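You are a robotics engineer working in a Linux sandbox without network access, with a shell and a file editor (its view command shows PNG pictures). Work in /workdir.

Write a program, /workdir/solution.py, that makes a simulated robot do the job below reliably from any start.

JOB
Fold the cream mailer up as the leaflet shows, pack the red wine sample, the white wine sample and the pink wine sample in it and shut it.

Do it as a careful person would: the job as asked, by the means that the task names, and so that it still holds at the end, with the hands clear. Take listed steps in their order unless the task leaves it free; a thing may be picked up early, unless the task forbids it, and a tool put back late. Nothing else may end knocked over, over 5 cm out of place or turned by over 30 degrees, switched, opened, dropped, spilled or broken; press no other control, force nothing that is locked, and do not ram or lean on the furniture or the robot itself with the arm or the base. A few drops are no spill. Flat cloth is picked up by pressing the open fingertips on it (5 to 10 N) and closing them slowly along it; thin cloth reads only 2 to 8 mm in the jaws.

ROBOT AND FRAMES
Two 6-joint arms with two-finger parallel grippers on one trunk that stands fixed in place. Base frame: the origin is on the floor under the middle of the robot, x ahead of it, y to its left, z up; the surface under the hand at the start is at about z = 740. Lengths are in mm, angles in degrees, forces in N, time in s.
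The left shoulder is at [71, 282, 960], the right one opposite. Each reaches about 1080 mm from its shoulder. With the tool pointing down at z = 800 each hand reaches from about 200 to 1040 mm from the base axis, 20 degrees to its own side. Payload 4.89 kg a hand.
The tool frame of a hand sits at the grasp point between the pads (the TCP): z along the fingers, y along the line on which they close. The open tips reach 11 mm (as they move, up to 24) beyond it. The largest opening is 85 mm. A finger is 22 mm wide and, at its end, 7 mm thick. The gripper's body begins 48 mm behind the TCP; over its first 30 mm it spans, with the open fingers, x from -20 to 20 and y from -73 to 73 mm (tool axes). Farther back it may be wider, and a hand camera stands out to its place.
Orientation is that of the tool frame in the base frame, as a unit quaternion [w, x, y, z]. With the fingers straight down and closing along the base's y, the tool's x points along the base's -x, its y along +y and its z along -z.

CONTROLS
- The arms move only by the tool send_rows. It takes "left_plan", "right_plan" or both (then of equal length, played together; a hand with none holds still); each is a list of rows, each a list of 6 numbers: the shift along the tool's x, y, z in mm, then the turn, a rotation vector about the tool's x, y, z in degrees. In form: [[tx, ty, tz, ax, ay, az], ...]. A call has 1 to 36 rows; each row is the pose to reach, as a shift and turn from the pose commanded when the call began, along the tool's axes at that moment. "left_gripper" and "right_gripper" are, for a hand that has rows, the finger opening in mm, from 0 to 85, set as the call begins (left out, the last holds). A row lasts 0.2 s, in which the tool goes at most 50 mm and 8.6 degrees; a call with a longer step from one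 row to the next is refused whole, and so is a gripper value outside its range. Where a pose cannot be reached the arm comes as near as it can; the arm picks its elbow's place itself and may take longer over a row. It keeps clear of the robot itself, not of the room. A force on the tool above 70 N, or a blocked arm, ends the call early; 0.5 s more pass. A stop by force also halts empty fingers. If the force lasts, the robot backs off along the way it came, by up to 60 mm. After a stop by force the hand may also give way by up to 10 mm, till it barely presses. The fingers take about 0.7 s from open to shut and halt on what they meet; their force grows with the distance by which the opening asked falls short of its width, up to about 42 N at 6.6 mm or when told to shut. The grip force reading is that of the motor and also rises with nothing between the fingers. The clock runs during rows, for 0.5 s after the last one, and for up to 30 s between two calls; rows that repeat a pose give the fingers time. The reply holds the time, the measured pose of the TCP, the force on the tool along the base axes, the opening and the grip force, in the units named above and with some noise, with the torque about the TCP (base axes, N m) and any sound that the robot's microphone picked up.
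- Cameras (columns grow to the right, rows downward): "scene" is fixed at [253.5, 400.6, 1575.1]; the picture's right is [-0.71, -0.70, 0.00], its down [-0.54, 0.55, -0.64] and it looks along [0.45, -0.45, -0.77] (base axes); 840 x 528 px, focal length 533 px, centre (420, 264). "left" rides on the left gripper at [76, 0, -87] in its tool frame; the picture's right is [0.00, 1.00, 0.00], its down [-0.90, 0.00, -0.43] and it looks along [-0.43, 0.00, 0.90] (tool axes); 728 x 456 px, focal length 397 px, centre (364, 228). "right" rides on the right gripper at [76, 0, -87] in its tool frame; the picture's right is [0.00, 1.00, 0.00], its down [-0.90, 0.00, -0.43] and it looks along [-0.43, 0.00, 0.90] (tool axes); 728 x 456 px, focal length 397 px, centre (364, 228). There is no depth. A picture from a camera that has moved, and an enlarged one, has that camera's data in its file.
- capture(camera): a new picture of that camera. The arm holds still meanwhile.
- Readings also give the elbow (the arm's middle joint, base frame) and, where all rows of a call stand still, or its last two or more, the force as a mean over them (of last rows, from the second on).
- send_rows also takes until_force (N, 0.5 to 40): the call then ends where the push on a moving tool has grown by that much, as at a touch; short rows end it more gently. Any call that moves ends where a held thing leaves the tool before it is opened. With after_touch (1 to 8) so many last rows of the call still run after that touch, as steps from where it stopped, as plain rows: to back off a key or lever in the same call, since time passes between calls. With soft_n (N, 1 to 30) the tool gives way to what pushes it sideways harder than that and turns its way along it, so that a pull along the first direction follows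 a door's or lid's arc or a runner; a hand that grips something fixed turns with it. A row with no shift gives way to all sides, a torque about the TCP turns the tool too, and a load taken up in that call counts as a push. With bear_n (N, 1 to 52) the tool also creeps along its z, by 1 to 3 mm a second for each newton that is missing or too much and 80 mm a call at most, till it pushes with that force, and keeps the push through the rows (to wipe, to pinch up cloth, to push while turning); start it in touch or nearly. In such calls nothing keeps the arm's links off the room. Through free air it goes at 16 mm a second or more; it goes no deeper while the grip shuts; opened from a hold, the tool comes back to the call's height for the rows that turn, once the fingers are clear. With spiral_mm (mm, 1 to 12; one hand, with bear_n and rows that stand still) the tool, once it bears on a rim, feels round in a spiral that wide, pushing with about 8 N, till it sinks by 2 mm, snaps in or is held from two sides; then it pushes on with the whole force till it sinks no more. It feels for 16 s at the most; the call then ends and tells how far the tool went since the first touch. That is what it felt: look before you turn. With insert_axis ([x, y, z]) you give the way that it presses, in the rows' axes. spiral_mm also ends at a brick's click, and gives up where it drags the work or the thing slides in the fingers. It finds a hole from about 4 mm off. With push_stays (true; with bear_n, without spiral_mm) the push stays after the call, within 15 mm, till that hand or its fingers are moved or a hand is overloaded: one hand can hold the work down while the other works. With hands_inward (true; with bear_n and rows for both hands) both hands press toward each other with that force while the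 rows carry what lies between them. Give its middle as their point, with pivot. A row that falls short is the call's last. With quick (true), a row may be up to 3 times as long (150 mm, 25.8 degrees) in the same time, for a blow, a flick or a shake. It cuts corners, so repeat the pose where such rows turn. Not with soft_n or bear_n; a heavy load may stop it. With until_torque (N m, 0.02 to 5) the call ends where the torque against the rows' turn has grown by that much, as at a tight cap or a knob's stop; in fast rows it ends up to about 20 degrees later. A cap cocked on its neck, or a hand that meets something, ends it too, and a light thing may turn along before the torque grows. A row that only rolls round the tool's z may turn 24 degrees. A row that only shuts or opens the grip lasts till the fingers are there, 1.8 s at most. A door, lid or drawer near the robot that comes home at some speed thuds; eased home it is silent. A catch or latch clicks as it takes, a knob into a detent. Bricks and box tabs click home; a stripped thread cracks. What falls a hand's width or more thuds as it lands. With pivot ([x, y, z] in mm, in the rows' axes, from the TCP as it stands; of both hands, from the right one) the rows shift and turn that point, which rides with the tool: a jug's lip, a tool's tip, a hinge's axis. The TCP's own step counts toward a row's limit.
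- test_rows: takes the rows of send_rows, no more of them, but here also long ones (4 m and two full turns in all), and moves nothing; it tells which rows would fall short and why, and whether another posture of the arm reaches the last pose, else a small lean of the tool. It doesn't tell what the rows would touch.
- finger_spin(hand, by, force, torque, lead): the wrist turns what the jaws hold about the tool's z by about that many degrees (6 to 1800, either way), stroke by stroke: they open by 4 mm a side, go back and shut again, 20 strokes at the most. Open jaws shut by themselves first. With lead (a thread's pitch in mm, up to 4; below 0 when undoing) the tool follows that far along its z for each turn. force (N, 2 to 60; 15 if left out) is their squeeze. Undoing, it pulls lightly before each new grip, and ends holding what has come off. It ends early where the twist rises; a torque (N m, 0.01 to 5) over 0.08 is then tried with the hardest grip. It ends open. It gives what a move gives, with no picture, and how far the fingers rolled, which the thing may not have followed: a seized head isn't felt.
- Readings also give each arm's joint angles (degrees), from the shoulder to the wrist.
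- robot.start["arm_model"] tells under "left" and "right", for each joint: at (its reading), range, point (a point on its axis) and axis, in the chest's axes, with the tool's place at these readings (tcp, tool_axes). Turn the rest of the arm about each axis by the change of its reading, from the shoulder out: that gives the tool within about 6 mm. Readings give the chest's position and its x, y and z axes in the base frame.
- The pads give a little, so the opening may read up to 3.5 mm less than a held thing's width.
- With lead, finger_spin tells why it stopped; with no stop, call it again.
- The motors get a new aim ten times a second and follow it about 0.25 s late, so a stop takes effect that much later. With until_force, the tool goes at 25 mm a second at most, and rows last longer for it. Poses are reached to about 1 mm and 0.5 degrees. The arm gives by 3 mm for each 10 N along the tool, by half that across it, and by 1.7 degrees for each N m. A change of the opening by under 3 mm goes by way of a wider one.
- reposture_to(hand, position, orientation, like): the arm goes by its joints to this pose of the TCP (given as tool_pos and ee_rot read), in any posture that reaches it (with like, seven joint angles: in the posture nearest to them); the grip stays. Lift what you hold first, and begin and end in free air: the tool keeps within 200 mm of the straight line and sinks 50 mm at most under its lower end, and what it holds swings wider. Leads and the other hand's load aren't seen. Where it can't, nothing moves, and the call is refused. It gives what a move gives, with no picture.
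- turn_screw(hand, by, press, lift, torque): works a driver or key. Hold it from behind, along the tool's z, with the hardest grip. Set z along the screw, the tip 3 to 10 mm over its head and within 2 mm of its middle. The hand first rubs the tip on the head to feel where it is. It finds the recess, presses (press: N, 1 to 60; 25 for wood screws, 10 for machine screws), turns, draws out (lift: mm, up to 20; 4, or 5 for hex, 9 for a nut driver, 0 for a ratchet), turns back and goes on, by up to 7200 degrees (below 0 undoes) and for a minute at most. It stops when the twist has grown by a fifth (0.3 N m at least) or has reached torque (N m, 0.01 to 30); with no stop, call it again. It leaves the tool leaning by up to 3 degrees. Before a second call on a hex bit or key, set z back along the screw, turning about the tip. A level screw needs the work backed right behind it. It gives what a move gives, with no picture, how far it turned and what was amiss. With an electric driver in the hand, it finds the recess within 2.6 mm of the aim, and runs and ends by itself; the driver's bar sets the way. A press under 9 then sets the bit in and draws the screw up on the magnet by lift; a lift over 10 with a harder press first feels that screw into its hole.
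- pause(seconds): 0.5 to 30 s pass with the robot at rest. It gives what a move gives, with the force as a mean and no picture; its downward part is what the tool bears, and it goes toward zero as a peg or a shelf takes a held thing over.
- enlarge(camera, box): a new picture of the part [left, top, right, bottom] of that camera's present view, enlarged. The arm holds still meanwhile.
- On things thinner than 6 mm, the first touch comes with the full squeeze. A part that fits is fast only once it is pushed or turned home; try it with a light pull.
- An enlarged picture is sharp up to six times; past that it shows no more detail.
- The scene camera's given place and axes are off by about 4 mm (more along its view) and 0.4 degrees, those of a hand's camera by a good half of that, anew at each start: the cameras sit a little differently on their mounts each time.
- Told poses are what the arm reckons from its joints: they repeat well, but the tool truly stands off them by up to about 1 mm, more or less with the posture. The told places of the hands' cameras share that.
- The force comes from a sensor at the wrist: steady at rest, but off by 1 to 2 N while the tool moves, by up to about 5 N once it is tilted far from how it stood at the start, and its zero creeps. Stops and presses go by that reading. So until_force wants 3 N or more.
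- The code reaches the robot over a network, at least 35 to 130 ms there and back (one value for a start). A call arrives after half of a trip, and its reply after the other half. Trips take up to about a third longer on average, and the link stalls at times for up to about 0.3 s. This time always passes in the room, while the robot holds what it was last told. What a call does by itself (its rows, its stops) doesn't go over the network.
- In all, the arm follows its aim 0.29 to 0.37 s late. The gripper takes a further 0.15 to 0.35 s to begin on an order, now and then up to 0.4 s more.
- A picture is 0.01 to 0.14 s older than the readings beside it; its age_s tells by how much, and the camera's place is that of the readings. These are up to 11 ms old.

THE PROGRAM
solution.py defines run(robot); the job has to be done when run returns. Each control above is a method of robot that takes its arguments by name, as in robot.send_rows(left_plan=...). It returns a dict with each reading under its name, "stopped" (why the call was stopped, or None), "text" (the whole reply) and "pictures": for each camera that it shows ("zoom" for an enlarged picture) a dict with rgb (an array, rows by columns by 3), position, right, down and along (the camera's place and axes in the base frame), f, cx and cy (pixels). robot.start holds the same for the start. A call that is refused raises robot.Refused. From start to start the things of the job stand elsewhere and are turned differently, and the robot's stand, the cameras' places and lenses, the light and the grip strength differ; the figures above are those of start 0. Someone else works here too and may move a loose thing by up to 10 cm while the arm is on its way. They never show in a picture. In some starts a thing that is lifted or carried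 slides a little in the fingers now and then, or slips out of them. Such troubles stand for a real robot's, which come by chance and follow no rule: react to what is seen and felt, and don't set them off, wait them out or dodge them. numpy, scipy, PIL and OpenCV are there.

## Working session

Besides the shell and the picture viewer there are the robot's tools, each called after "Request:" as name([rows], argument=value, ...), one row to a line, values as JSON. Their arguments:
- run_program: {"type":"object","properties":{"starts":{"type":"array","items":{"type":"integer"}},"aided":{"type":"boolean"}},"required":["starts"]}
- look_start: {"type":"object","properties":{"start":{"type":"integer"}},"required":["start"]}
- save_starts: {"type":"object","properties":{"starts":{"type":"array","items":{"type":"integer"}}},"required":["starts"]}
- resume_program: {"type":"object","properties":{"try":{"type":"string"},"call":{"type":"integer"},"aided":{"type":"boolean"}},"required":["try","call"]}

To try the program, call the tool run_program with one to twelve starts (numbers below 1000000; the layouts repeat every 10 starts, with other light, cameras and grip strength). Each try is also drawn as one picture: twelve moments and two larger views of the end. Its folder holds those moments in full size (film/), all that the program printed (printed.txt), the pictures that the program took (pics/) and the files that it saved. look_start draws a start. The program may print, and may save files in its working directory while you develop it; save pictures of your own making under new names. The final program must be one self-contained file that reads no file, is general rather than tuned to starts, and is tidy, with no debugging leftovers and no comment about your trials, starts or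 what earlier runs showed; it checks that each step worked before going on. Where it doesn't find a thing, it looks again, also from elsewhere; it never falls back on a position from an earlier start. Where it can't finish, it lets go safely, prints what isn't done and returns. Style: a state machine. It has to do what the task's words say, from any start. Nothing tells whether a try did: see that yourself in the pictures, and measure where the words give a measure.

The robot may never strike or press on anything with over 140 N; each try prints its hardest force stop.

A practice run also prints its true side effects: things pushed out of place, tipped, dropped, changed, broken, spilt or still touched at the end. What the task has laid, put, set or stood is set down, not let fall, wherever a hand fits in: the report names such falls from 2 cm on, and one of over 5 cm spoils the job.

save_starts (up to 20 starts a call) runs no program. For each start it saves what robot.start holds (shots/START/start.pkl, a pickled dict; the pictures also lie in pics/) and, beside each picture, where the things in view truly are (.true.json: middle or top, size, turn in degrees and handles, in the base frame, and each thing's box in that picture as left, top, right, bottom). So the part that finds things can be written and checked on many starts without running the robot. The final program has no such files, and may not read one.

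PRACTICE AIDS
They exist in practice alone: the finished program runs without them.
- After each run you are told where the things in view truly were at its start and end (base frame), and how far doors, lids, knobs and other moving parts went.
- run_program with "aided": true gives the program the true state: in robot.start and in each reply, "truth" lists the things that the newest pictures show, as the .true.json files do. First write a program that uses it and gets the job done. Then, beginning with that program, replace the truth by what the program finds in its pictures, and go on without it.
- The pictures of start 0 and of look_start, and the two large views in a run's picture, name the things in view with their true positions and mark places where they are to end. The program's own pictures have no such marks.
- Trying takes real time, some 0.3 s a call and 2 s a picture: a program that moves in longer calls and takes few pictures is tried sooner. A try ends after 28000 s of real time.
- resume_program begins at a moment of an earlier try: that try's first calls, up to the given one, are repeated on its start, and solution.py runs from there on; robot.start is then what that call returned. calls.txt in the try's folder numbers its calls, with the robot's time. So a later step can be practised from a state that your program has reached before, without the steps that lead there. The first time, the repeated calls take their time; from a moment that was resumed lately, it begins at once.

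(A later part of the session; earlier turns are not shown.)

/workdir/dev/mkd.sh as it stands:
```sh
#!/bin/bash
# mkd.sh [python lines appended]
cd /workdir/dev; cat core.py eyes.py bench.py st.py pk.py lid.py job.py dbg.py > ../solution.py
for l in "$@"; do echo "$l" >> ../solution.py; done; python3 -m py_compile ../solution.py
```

```bash
cd /workdir/dev; cat eyes.py; cat sm.py; cat r210.txt; cat x10.py
```

```text
# ---------------------------------------------------------------- what the things look like

HALF_WIDTH, HALF_LENGTH, WALL = 58.5, 103.2, 65.2   # creases of the mailer's floor; height of a wall
SKIN = 1.5                                          # half the card's thickness


class Shape:
    """Flat convex sheets, each given as {name: (parent, outline)}; its first edge is the crease to its parent."""

    def __init__(self, sheets, skin):
        self.skin, self.creases, self.borders = skin, {}, []
        rim, outward, owner, moved_by = [], [], [], []
        for index, (name, (parent, outline)) in enumerate(sheets.items()):
            corners = np.c_[outline, np.full(len(outline), skin)]
            normals = []
            for a, b in zip(corners, np.roll(corners, -1, axis=0)):
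                normal = unit(np.cross(b - a, Z))
                normals.append(normal * np.sign(normal @ (a - corners.mean(0))))
                count = max(1, round(np.linalg.norm(b - a) / 6))
                rim += [a + (b - a) * (k + 0.5) / count for k in range(count)]
                outward += normals[-1:] * count
                owner += [index] * count
                moved_by += [(name if len(normals) > 1 else '', parent or '')] * count
            self.creases[name] = parent, corners[0], np.cross(Z, normals[0])
            self.borders.append((np.array(normals), np.sum(normals * corners, axis=1)))
        self.rim, self.outward, self.owner, self.moved_by = map(np.array, (rim, outward, owner, moved_by))


def mailer_shape():
    """The flat blank: u across it, v from the front wall toward the lid."""
    def across(*half):
        return [(-half[0][0], half[0][1]), *half, *[(-u, v) for u, v in half[:0:-1]]]

    def strip(u0, v0, u1, v1):
        return [(u0, -v0), (u0, v0), (u1, v1), (u1, -v1)]
    sheets = {'floor': (None, across((HALF_LENGTH, -HALF_WIDTH), (HALF_LENGTH, HALF_WIDTH))),
              'front wall': ('floor', across((100, -HALF_WIDTH), (100, -123.7))),
              'back wall': ('floor', across((100, HALF_WIDTH), (100, 123.7))),
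              'lid': ('back wall', across((93, 123.7), (93, 237))),
              'tuck flap': ('lid', across((88.5, 237), (88.5, 279), (82, 292), (69, 297.5)))}
    ear = [(100, 122), (100, 61.5), (151, 61.5), (155, 66), (155, 106), (130, 120)]
    wing = [(92, 231), (92, 126), (101, 127), (111, 131), (121, 138), (141, 161), (149, 174), (149, 211)]
    for side, name in NAME.items():
        for part, parent, outline in (('front ear', 'front wall', np.multiply(ear, (1, -1))),
                                      ('back ear', 'back wall', ear),
                                      ('wing', 'lid', wing),
                                      ('outer wall', 'floor', strip(HALF_LENGTH, 60, 168.3, 60)),
                                      ('wall top', f'{name} outer wall', strip(168.3, 56.7, 175.1, 56.7)),
                                      ('inner wall', f'{name} wall top', strip(175.1, 56.4, 239, 53.5))):
            sheets[f'{name} {part}'] = parent, np.multiply(outline, (side, 1))
    return Shape(sheets, SKIN)


MAILER = mailer_shape()
BOTTLE = Shape({'body': (None, [(-22, -47.5), (22, -47.5), (22.5, 15), (18.5, 24), (9, 28.5), (-9, 28.5), (-18.5, 24), (-22.5, 15)]),
                'cap': ('body', [(-5, 28.5), (5, 28.5), (6.5, 46.5), (-6.5, 46.5)])}, 8.5)


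class Thing:
    """A shape somewhere on the table, with its creases bent by these angles."""

    def __init__(self, shape, place, angles=()):
        self.shape, self.place, self.angles = shape, place, dict(angles)
        frames = {}
        for name, (parent, point, axis) in shape.creases.items():
            frames[name] = frames[parent] if parent else place
            if self.angles.get(name):
                rotation = turn(axis, self.angles[name])
                frames[name] = frames[name] @ pose(point - rotation @ point, rotation)
        self.frames = np.array(list(frames.values()))

    def changed(self, move=(0, 0, 0), angles=()):
        """The thing after a move (x, y, turn) and with some other angles."""
        place = pose(self.place[:3, 3] + (move[0], move[1], 0), turn(Z, move[2]) @ self.place[:3, :3])
        return Thing(self.shape, place, {**self.angles, **dict(angles)})

    def rim(self, step=0):
        frames = self.frames[self.shape.owner]
        return np.einsum('nij,nj->ni', frames[:, :3, :3], self.shape.rim + step) + frames[:, :3, 3]

    def distance(self, origin, rays):
        """How far each ray goes till it meets the thing."""
        nearest = np.full(len(rays), np.inf)
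        for frame, (normals, limits) in zip(self.frames, self.shape.borders):
            start, ways = apply(inv(frame), origin), rays @ frame[:3, :3]
            far = (self.shape.skin - start[2]) / np.where(abs(ways[:, 2]) < 1e-6, 1e-6, ways[:, 2])
            hit = (far > 0) & ((start + far[:, None] * ways) @ normals.T <= limits).all(1)
            nearest[hit] = np.minimum(nearest, far)[hit]
        return nearest


# ---------------------------------------------------------------- finding them in pictures

class View:
    """A picture of a hand's camera. The table is green; card and bottles are warm; the hand's own fingers are left out."""

    def __init__(self, side, picture, tool, gap):
        self.side = side
        self.camera = self.told = pose(picture['position'], axes(picture['along'], picture['right']))
        self.focal, self.centre = picture['f'], vec(picture['cx'], picture['cy']) - 0.5
        self.rgb = cv2.GaussianBlur(np.asarray(picture['rgb'], np.float32), (0, 0), 0.9)
        self.clear = np.ones(self.rgb.shape[:2], np.float32)
        for way in (-1, 1):
            for link in (((0, -2), (0, 14), (45, -2), (45, 20)), ((38, -2), (45, 34), (85, -gap / 2), (85, 30))):
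                corners = [(x, way * (gap / 2 + y), tip_length(gap) + 1 - back) for x in (-13, 13) for back, y in link]
                cv2.fillConvexPoly(self.clear, cv2.convexHull(np.int32(self.project(apply(tool, corners)))), 0)
        red, green, blue = cv2.split(self.rgb)
        self.green = self.clear * np.clip(0.5 + (0.89 * green - red) / (0.12 * green + 4), 0, 1) * (blue < green)
        self.warm = self.clear * (red > 0.92 * green) * (red - 0.75 * green > 11)
        reddish = (red > 1.27 * green + 4) & (blue > 0.72 * green) | (red > 2 * green + 4) & (blue > 0.5 * green)
        yellow = (blue < 0.62 * green - 4) & (red < 1.27 * green)
        self.wine = self.warm * (reddish | yellow)

    def project(self, points):
        local = apply(inv(self.camera), points)
        return self.centre + self.focal * local[..., :2] / np.maximum(local[..., 2:], 10)

    def rays(self, pixels):
        ways = np.c_[pixels - self.centre, np.full(len(pixels), self.focal)] @ self.camera[:3, :3].T
        return ways / np.linalg.norm(ways, axis=1, keepdims=True)

    @staticmethod
    def sample(layer, pixels):
        """The layer's values at these pixels; 0 outside the picture."""
        return ndimage.map_coordinates(layer, np.moveaxis(pixels[..., ::-1], -1, 0), order=1)


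class Trace:
    """Where a view should show the rim of a thing, or some points of it."""

    def __init__(self, view, thing, some=slice(None)):
        self.view, shape = view, thing.shape
        self.points = thing.rim()[some]
        pixels = view.project(self.points)
        towards = lambda step: view.project(thing.rim(step)[some]) - pixels
        normals = towards(np.cross(Z, shape.outward))[:, ::-1] * (1, -1)
        normals *= (np.sign(np.sum(normals * towards(shape.outward), axis=1)) / (np.hypot(*normals.T) + 1e-9))[:, None]
        self.normals = normals
        self.pixels = pixels + normals * abs(np.sum(normals * towards(shape.skin * Z), axis=1))[:, None]
        eye = view.camera[:3, 3]
        self.depth = np.linalg.norm(self.points - eye, axis=1)
        framed = (abs(pixels - view.centre) < view.centre - 4).all(1)
        self.seen = framed & (thing.distance(eye, view.rays(pixels)) > self.depth - 4)
        self.outline = self.seen.copy()
        for step in (0.7, 5):
            self.outline[self.outline] = np.isinf(thing.distance(eye, view.rays((self.pixels + step * normals)[self.outline])))

    def across(self, layer, steps):
        return self.view.sample(layer, self.pixels[:, None] + np.asarray(steps)[:, None] * self.normals[:, None])

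    def edges(self, reach):
        """Which points of the outline have a step from warm to green within reach, and how far out it lies."""
        steps = np.arange(-reach - 4, reach + 5)
        green, warm = self.across(self.view.green, steps), self.across(self.view.warm, steps)
        rise = np.maximum(green[:, 3:-1] - green[:, 1:-3], 0)
        merit = rise[:, 2:-2] * warm[:, :-8] * green[:, 7:-1] / (1 + (steps[4:-4] / reach) ** 2)
        weights = np.take_along_axis(rise, merit.argmax(1)[:, None] + np.arange(5), axis=1)
        offsets = steps[4:-4][merit.argmax(1)] + weights @ np.arange(-2, 3) / (weights.sum(1) + 1e-6)
        return self.outline & (merit.max(1) > 0.15), offsets

    def contrast(self):
        """For each point, from 0 to 1, how clearly the colour changes right there; NaN where it is hidden."""
        tones = np.log(12 + np.array([self.across(layer, np.arange(-2, 3)) for layer in cv2.split(self.view.rgb)]))
        change = np.linalg.norm(tones[..., 2:] - tones[..., :-2], axis=0).max(1)
        return np.where(self.seen & (self.across(self.view.clear, [0])[:, 0] > 0.5), np.minimum(change / 0.3, 1), np.nan)


def support(thing, views, slack=1.6, doubt=1):
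    """How well the views bear the thing's outline out, to within `slack` mm; under 20 it isn't there."""
    total = 0
    for view in views:
        trace = Trace(view, thing)
        found, offsets = trace.edges(round(5 + 2 * slack))
        close = found & (abs(offsets - 0.7) < 1.3 + slack * view.focal / trace.depth)
        wrong = trace.outline & ~close & (found | (trace.across(view.green, [-3 - 2 * slack])[:, 0] > 0.5))
        total += close.sum() - doubt * wrong.sum()
    return total


def search(thing, views, span, step, turns):
    """The best of all moves on a grid: warm just inside the outline, green just outside."""
    line = np.arange(-span, span + 1, step)
    shifts = np.stack(np.meshgrid(line, line, 0), axis=-1).reshape(-1, 1, 3)
    middle, score = thing.place[:3, 3], np.zeros((len(turns), len(shifts)))
    for k, angle in enumerate(turns):
        for view in views:
            trace = Trace(view, thing.changed((0, 0, angle)))
            chosen = np.flatnonzero(trace.outline)[::1 + step // 5]
            pixels, depth = trace.pixels[chosen], trace.depth[chosen, None]
            aside = trace.normals[chosen] * 0.7 * step * view.focal / depth
            inner, outer = (view.project(view.camera[:3, 3] + depth * view.rays(pixels + s * aside) + shifts) for s in (-1, 1))
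            score[k] += (view.sample(view.warm, inner) * view.sample(view.green, outer) - 0.5 * view.sample(view.green, inner)).sum(1)
    k, best = np.unravel_index(score.argmax(), score.shape)
    return thing.changed((*shifts[best, 0, :2], turns[k]))


def scan(thing, views, name, angles):
    """The thing with this crease at that angle which puts the part's rim on the clearest edges."""
    def clarity(guess):
        return sum(np.nansum(Trace(view, guess, (thing.shape.moved_by == name).any(1)).contrast() - 0.4) for view in views)
    return max((thing.changed(angles={name: angle}) for angle in angles), key=clarity)


def fit(thing, views, free=(), mounts=None):
    """Moves the thing, and bends its free creases, till its outline lies on the edges in the views.

    Its unknowns: x, y, turn, the pixels by which blur swells the outline, the creases and, with mounts (a dict
    in which they are noted), how each camera sits on its hand."""
    sides = list(NAME) if mounts is not None else []
    spread = np.r_[30, 30, 8, 1, [6] * len(free), [2.5, 2.5, 2.5, 0.25, 0.25, 0.25] * len(sides)]

    def varied(change):
        for side, c in zip(sides, change[4 + len(free):].reshape(-1, 6)):
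            mounts[side] = pose(c[:3], Rotation.from_rotvec(c[3:], degrees=True).as_matrix())
            for view in views:
                if view.side == side:
                    view.camera = view.told @ mounts[side]
        return thing.changed(change, {name: thing.angles.get(name, 0) + c for name, c in zip(free, change[4:])})

    def misfit(change, marks):
        rim = varied(change).rim()
        gaps = [np.sum((view.project(rim[found]) - goal) * normals, axis=1) for view, found, goal, normals in marks]
        return np.r_[np.concatenate(gaps) + change[3], 2 * change / spread]
    change = np.zeros(len(spread))
    for reach in (20, 12, 7, 4, 3):
        marks = []
        for view in views:
            trace = Trace(view, varied(change))
            found, offsets = trace.edges(reach)
            goal = view.project(trace.points) + offsets[:, None] * trace.normals
            marks.append((view, found, goal[found], trace.normals[found]))
        change = least_squares(misfit, change, args=(marks,), loss='cauchy', f_scale=reach / 3, x_scale=spread, max_nfev=6).x
    return varied(change)


class Chart:
    """A level plane as the views show it, in cells; the whole table, unless a place and a size are given."""

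    def __init__(self, views, height=0, place=pose((850, 0, TABLE)), size=(450, 800), cell=4):
        self.views, self.cell = views, cell
        self.points = apply(place, np.mgrid[-size[0]:size[0]:cell, -size[1]:size[1]:cell, height:height + 1][..., 0].transpose(1, 2, 0))

    def layer(self, name):
        return np.max([view.sample(getattr(view, name), view.project(self.points)) for view in self.views], axis=0)

    def share(self, name, outer, inner=-1):
        """For each cell, which share of the ring round it is of this colour."""
        reach = outer // self.cell
        radius = np.hypot(*np.mgrid[-reach:reach + 1, -reach:reach + 1]) * self.cell
        ring = np.float32((radius > inner) & (radius <= outer))
        return cv2.filter2D(self.layer(name), -1, ring / ring.sum(), borderType=cv2.BORDER_CONSTANT)


def table_edge(views, y):
    """The x at which the green begins, near this y."""
    x, y = np.meshgrid(np.arange(450.0, 800.0), np.arange(y - 450, y + 450, 6), indexing='ij')
    points = np.stack([x, y, np.full(x.shape, TABLE)], axis=-1)
    rise = sum(np.diff(view.sample(view.green, view.project(points)), axis=0).sum(1) for view in views)
    return x[ndimage.gaussian_filter1d(rise, 1.5).argmax(), 0] + 0.5


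def wine_of(bottle, views):
    """Tells a bottle by its colour beside the white of its label."""
    def colour(view, spots):
        pixels = view.project(apply(bottle.place, [(u, v, 16) for u, v in spots]))
        return np.median([view.sample(layer, pixels) for layer in cv2.split(view.rgb)], axis=1) + 1
    shoulder = [(u, v) for u in range(-12, 13, 3) for v in (17, 20, 23)] + [(u, v) for u in (-20, 20) for v in range(-42, 15, 4)]
    label = [(u, v) for u in range(-12, 13, 3) for v in range(-36, 8, 4)]
    view = max(views, key=lambda view: view.sample(view.wine, view.project(apply(bottle.place, [(*p, 16) for p in shoulder]))).sum())
    red, green, blue = colour(view, shoulder) / colour(view, label)
    if blue < 0.67 * green:
        return 'white'
    if red > 1.12 * green:
        return 'red' if red > 2.2 * green or red < 0.59 else 'pink'


def find_bottles(views, edge):
    """The bottles that lie on the table in these views, by their wine."""
    chart, bottles = Chart(views, 12), {}
    score = chart.share('wine', 40) * (chart.share('green', 80, 60) + 0.1) * (chart.points[..., 0] > edge + 15)
    for _ in range(6):
        if score.max() < 0.03:
            break
        middle = chart.points.reshape(-1, 3)[score.argmax()]
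        score[np.linalg.norm(chart.points - middle, axis=-1) < 55] = 0
        bottle = search(Thing(BOTTLE, pose((*middle[:2], TABLE))), views, 36, 4, range(0, 360, 12))
        ways = [fit(Thing(BOTTLE, bottle.place @ way), views) for way in (np.eye(4), pose((0, -18, 0), turn(Z, 180)))]
        bottle = max(ways, key=lambda way: support(way, views))
        if support(bottle, views) >= 16 and wine_of(bottle, views):
            bottles.setdefault(wine_of(bottle, views), bottle)
    return bottles


def bottle_face(across, along, margin=0):
    return (abs(across) < 22.5 + margin) & (along > -47.5 - margin) & (along < 26 + margin - np.maximum(abs(across) - 12, 0))


def bottles_in(mailer, views):
    """The bottles that lie in the open box, by their wine: each shows as a frame of its colour round a label."""
    chart, bottles = Chart(views, 19, mailer.place, (94, 57), 1), {}
    wine, looks = 0, 1e-3
    for view in views:
        ways = chart.points - view.camera[:3, 3]
        free = mailer.distance(view.camera[:3, 3], ways.reshape(-1, 3)).reshape(ways.shape[:2]) > 1
        wine, looks = wine + free * view.sample(view.wine, view.project(chart.points)), looks + free
    wine, stencils, fitting = np.float32(wine / looks), {}, {}
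    cells = apply(inv(mailer.place), chart.points)[..., :2]
    for angle in range(0, 360, 4):
        across, along = np.tensordot(turn(Z, -angle)[:2, :2], np.mgrid[-54:55, -54:55], 1)
        label = (abs(across) < 18) & (abs(along + 14) < 27)
        frame = bottle_face(across, along) & ~label
        stencils[angle] = frame / frame.sum() - 0.6 * label / label.sum()
        rim = (BOTTLE.rim @ turn(Z, angle).T)[:, :2]
        fitting[angle] = ((cells + rim.min(0) > (-99, -62)) & (cells + rim.max(0) < (99, 62))).all(-1)
    for _ in range(3):
        scores = {angle: fitting[angle] * cv2.filter2D(wine, -1, stencil, borderType=cv2.BORDER_CONSTANT)
                  for angle, stencil in stencils.items()}
        angle = max(scores, key=lambda angle: scores[angle].max())
        if scores[angle].max() < 0.25:
            break
        bottle = Thing(BOTTLE, pose(chart.points.reshape(-1, 3)[scores[angle].argmax()] - 16 * Z, turn(Z, angle) @ mailer.place[:3, :3]))
        wine[bottle_face(*apply(inv(bottle.place), chart.points).transpose(2, 0, 1)[:2], 5)] = 0
        if wine_of(bottle, views):
            bottles.setdefault(wine_of(bottle, views), bottle)
    return bottles
"""sm.py run...: summary of traces"""
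import sys,re,glob
for r in sys.argv[1:]:
  for d in sorted(glob.glob(f'/workdir/runs/{r}*')):
    L=open(d+'/trace.txt').read().split('\n'); o=[]; fmax=(0,''); clicks=0; errs=[]; last=''; truth=''
    for l in L:
        if '!!' in l: o.append(l[:150])
        m=re.match(r'#(\d+) t=\d+ (\w+)',l)
        if m:
            for f in re.findall(r'F\[([^\]]*)\]',l):
                v=sum(float(x)**2 for x in f.split())**.5
                if v>fmax[0]: fmax=(round(v),m.group(1)+m.group(2))
            clicks+=l.count('click')
            if 'thud' in l or 'crack' in l: o.append(l[:30]+l[l.index("['"):][:80] if "['" in l else l[:30])
            if m.group(2) in('drag','shove','move_aside','turn_blank','enter_box') and m.group(2)!=last: o.append(m.group(2)+'@'+m.group(1)); last=m.group(2)
        m=re.search(r'err \[([^\]]*)\] (\S+)',l)
        if m and 'observe' in l: errs.append(max(abs(float(x)) for x in m.group(1).split())); obs=l
        if 'truth' in l: truth=' '.join(f"{w}({' '.join(p.replace(',',' ').split()[:3])} {(int(y)+90)%180-90})" for w,p,y in re.findall(r"'(\w+)', array\(\[([^\]]*)\]\), (-?\d+)",l))
    print(d.split('/')[-1],'Fmax',fmax,'clicks',clicks,'maxerr',max(errs or[0]),truth,' '.join(re.findall(r' ((?:bw|fw|lid|tf|lw|rw|lwt|rwt)=\S+)',obs)) if errs else '')
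    print('    ',' | '.join(o))
RESUME = (210, 'eJztm39wFNUdwO9ySY6AcFAs+AO9s45tWhiKpQozBvcKOsHeFA0EQi3psclt2A2Xu+vdHiFBJ1eBJOCKVleLTsfitKhVi9TSFqfO7FKKo4XaiJai1vHE6kAzSGpHJtYj17e7773bH2/v9jDM6My9P3K7b7+f976/3vftZe5lqh/88s0utd0p1gs1KZ7mGVGoSzE0H+bptpQoVK9nmISoPK3tiqdjfEq5/m4eNGFGLN2V6Jkbbo8nmbld6SjP0ckk3SMKF4WTTHs8luKT6XZefEAUalRJUfDGIprIA2LItVVc4m4TB8TlYn3IHaoOVfeL7EShJsL3JBgFqupYKG4b1J57BHeDuGzZMnVi9U/IxYtt25ZkvtTy+D/35c9QP3/l/Z8cvrlbmiX7XD/7bQ81M8o/kj9RK3/9nrMLLr21m9pec0n+LSA3q3PdtMx7q6TXJvzug8073pB2HJ3dOufpHmnpkUVNvp4WKnDg2FOvA7k5+/e/ND89Kegq2kYoEagRcrN17EWKRewUoz0zgIbii72tB8CIg9dt233lSVaa7nl98rOX3Und0tA1fMKfk57Z+eipql0stWXO0VNvA7n5Ve6ZvuMpKsLPe/WlH/xL+vTNyROrvnGn5L6f2nfXgZR0csu1yeeAHHNb8Ppp505ITjRMC9VMZB0jsl6hNtVOR+kk8DA73ehjdqbVw0smqKPk7gqK/UBKqN3ApTiQBMKk9ng0yrTzHIgzCOwSJTcYZVQ1VVLp5AamRwy5hbouej0TTsbjXcrdpESUbmfCbVE6tl659yVpLgXu6fb14W46GlX6pmp9Hcl4jMeddR3xaCTM0MmUcjdNE4mnwZSqSEoDgUphLhbTd+pyOVSb3qrYUA1mZ8TQxUJtG5Pk2ZTYCjK0XTFADNWkQZ7TXBSYUiym9cmvJZ/f96D00z8mjtSPnaGQtz9tmCc/tHdrcKfWLyE59PzlTYGDF7cssGTVOcXheThOYMBR1imOrlM8F1CdxF7NfnXJBH/TNdR731kJo+WJchGw0oSJqjP1csMj/GjnKiQ3Jcp08AFNCPhYDN0uTFa71OFhjy/JrWNNUlO0Pr3YVK1LjY1+xhs/+OULN/wbzQil1GDppTQDW6CUT1XCMtTQY1e8teyupQYhy0izjv2l2Y1H0sxRHgf4eEIMrUaq67vqNCEutk51GhSAt3V8GhjZEaWBqCvdD3K+Lc7zUUYtiEJNN8uB0lksZw529159Y8MxavnNNYuec3+Ic+Yrh/a8c/aVu4OwX0Jy6Hlm8eKr2+/vscmJkTJzBiheneDA6ium6rOD9cePnT0jHRVPD7//7Sdx+p47+OMr+9MDQdhPITn0/N1zDTcsPLRRNk+eP6/0Bqp6kkykqKbP7/I2DG56U+Jmf3/doatOY6cdObrp980L+oOwX0Jy6Pnbg7t2P5PbaNHkfDUFBVatcRZdv/fR7K1qpU1fq9/N7iDtZos/ml18vkqrtEqrtEqrtEqrtEqrtEqrtC9o82ZdnjxuowQJKme89+X1jUC482PGDr+BGLESHiKRQYplHRJAF0ojZIeEjM3JkOzIWQl1JLVZASKRU/uVNuaQUF3apxA5h4TqUsougB4CkUX2kMJBJOSyiYzy6bMJoD3htQkgeGAlXOdHeGxCDtQtnzD53A8D7bFJEiBgIihIuK2EBwrkHBNu9W/f+BKk1HVZ8rMU4bbk5/gTnrIJb9mEr2zCb+srjw1BEQhdJhKIPlvCa0NYK0wJwk0kMmUTsvLpI1tehPDb+IpIZOEnsYgSfYWrKHEXJBE5OBaxJPpIhKK+266IEgnFvR67Iuq1OITSxvbZlUQPkcjB7YNEuIlEPuu12zftiLztTquEcFwJEgAC9XkkqHEliIX6PAi/ub+vNJG3Jch2lE/4zP35C0Jk9Pfuz0ZknBAeJ4Ssv/fqCdkJ4XNCZPX3fj2RtSEMdYzSE6QKZ9k6+5wQ+qJocC6xUiuEPkUNriLuBqpvlM8MwQxyuvu0QHkgkS9N+DUn+mTM65sdAdTtUwhP3twyNkQ+61fC67YAxKBThWfWKYhB7xtnwhz0S1wFd5IJc9Bv1FlLJsxB79NJkQlzCEEQfMUJJYR36AhgGFWCkIHeeiK/OV+CGAHZnMGAIcY2xBjQQsaExwGhtEIYzYWmNGEuNHZEIfD+sgnKIVFIlb6yiXy5hNspgdPR45TA6egrm/A7JXAqUo4JlIrG3mKETHJVUSJLclVRYoSQucWJUZKrihJjJFcVJXIkVzmw3FzISQSKA9FVBMJcD70lCXOVNu9fVkI2EVRJwgSYXWUlzEXabIaVMBtuNsNKmDeb0kQpV1mJrB0x1lcukaNsCHM4sK9G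/eUSI3ZExpbwlUtk7QjXZyYKO7+eyPidEDrLc/ppShAulRjVp7Q9QSkOc/kVIqvft4oTWZdXIWTdQrO8hhYIZdSMKq28wfodEFADWev3lSZMT73OiJwTwrDORwkjjTehW9LuC0VkCYTly4od4bpQhDwuhOVr2gUgLF8ePxdE9gISfeNHmL8X4EYR+kzEqM2/LCqt0r4wTfkNseChuS58tKbYL54PPXTLU0MHjktiX37PwRtOU5OWb3vj3hky1fzYj/728RNbgounP/Topr8OU69eVnvVJ943qVOZ3s0Lpx2Vzu4+uOeBLeuDt5765oIzL74mvbM3OPH2E50N+eabpk+JfyhN6Z28ev6f7wsW19XJgZcDUMOdmoZSDdRwJdTwJk1D6QjUcFjTkBp67OXDy37DyE1QwxVvd35r+zU7XnCv1DT0laFhWqjhk2meVX+cX91GpxjtKkZ3MaJwUXuSobsC8KCHUNvOxPgkI7aK9Y3BrXvVYRqDC13wYqBevWCE6hTXC6U4GT5sDcILeHSBETw9dLfYKLdo90I1z0V57RBGPM6H+Xgi3KuNMRBAE2hTMWnt9+5AUXa34AOXyuEDJpCiuxJRRmSfUKn+ekj1TEX4Wg1nf6UKNCK9V6OLa6Fq7NON8pqMes0+E3Kxvzap8SRSw81BJabrHRXgYikuAtznUc5LaM4asjhroUGZCHLPqkxBB+iaNDo1oc01Tb0hmXw3cnbPrvMxuSnowGTtUISmyVTlmqTIAKtx8kZkdzmKBDsCDhTxRLluqMcsg/ctx1yeMIaAzsCLbbdpYwlelo5FlBMqrTBaL0GJViy6UxOlhZqu+AYgCZZNOqmc6KqmN3IpFaPgm0ej9Oj+puGtV+6HRioz1CS4DXEejn4cDsqgmA+OQDFPLA6WRLCpQ21CXYpN8+F4golpJMyNwriKF7p56IXLrF7Ah3aQD/DUyJ+DQ9DtryCL2KESxrBH7cbaDwVebwwuufRh0B5h/26veAdK6MutihcOT0HNt6BqsxYlzCBaQIdR1FYjEexXWJBoi3X7et9t3HPxJqxQozRitG5zFo4RDprnA9Y171Kvi1kX79YXUkKG6k5rmQorStQ2OG5wAOXHOCQfGjwso8FR1YbJt/Rxx8lX1WEwcqbBSN1ROqN9m/fDma/HoRwqaR8OFHVmTf3Hf7p3TSP18sNqihnt24zsW4QGH0CDQ/uaP1ExR4sriXPUGEDzCT+UpHAIeTlyrjVJ4a4kr8DG2yWpZElSypyke9F8GfN8IElXrVWviyVpm2beMKl24LOK7GltPz2JMsc8maV+9i+FEmsDSDSAjDyDjfwPeSUWjPyvVvpRuvzQYuTHIJpatrJn7WMYR9vEFYQY6s9Mwhq5Ezq1GUdoHpzPHCC05ijbGmkZC602ZwFK4uJ+OUF3S3VHs60Iwtm2jaPmeCygeUut5vUimnPFvE7YndF8y5Hu2Ot46WAR7MyEJmJdOs7tw/Pp7Vv52nyl2dtXFe2233WjXEQ7DYvehkbhFHQAXmwfNdk2OAE+iSCRu1fb2Eb9YeKixC/+MdG+LMDtojG4Btm2/SS2jXr+4RI7c1WbZtv/hBkG23RHqHPaPNCHwQUoIPhtYgzp3Kn8ctFQwCVUwCVUwDuroExwYCMcyFK9O6vdyi0s3p01iLDqz4bgy6kxMFwEhwO9uFyHJsHhMKcRyh6cT+Y0GkCvJXgv06WR9N78EmnkSbYZvm+RVjmuw8ZdtB/V/hUZ5HzbcjwViaJ8wHtOkR3Xuv3gdyTDjjuQsVUE7riwzjl6o0h2Fyl4loUlw6lbZHMk0cLCIq1IxHZhSZaFZX4pxIM14fnKWlh8BzTOuLAKB+ahXYOXwOFxht6zy2TXYL1ZZMdSO7tKZjGuPngwofAqj4Rt7Uqn5/4fKn24Kg==')
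STOP_AT = 'fetch_bottle'; MAX_SETBACKS = 1
def run(robot):
    job = Dbg(robot); job.restore(*RESUME)
    job.expected = sided(LEFT, SPRUNG); job.observe()
    try: job.run('roll_inner_walls')
    except Quit: pass
```

```bash
cd /workdir/dev; ./mkd.sh && tail -5 ../solution.py
```

```text
        job.run(job.restore(*RESUME)) if RESUME else job.run()
    except Quit:
        pass
    finally:
        job.save()
```

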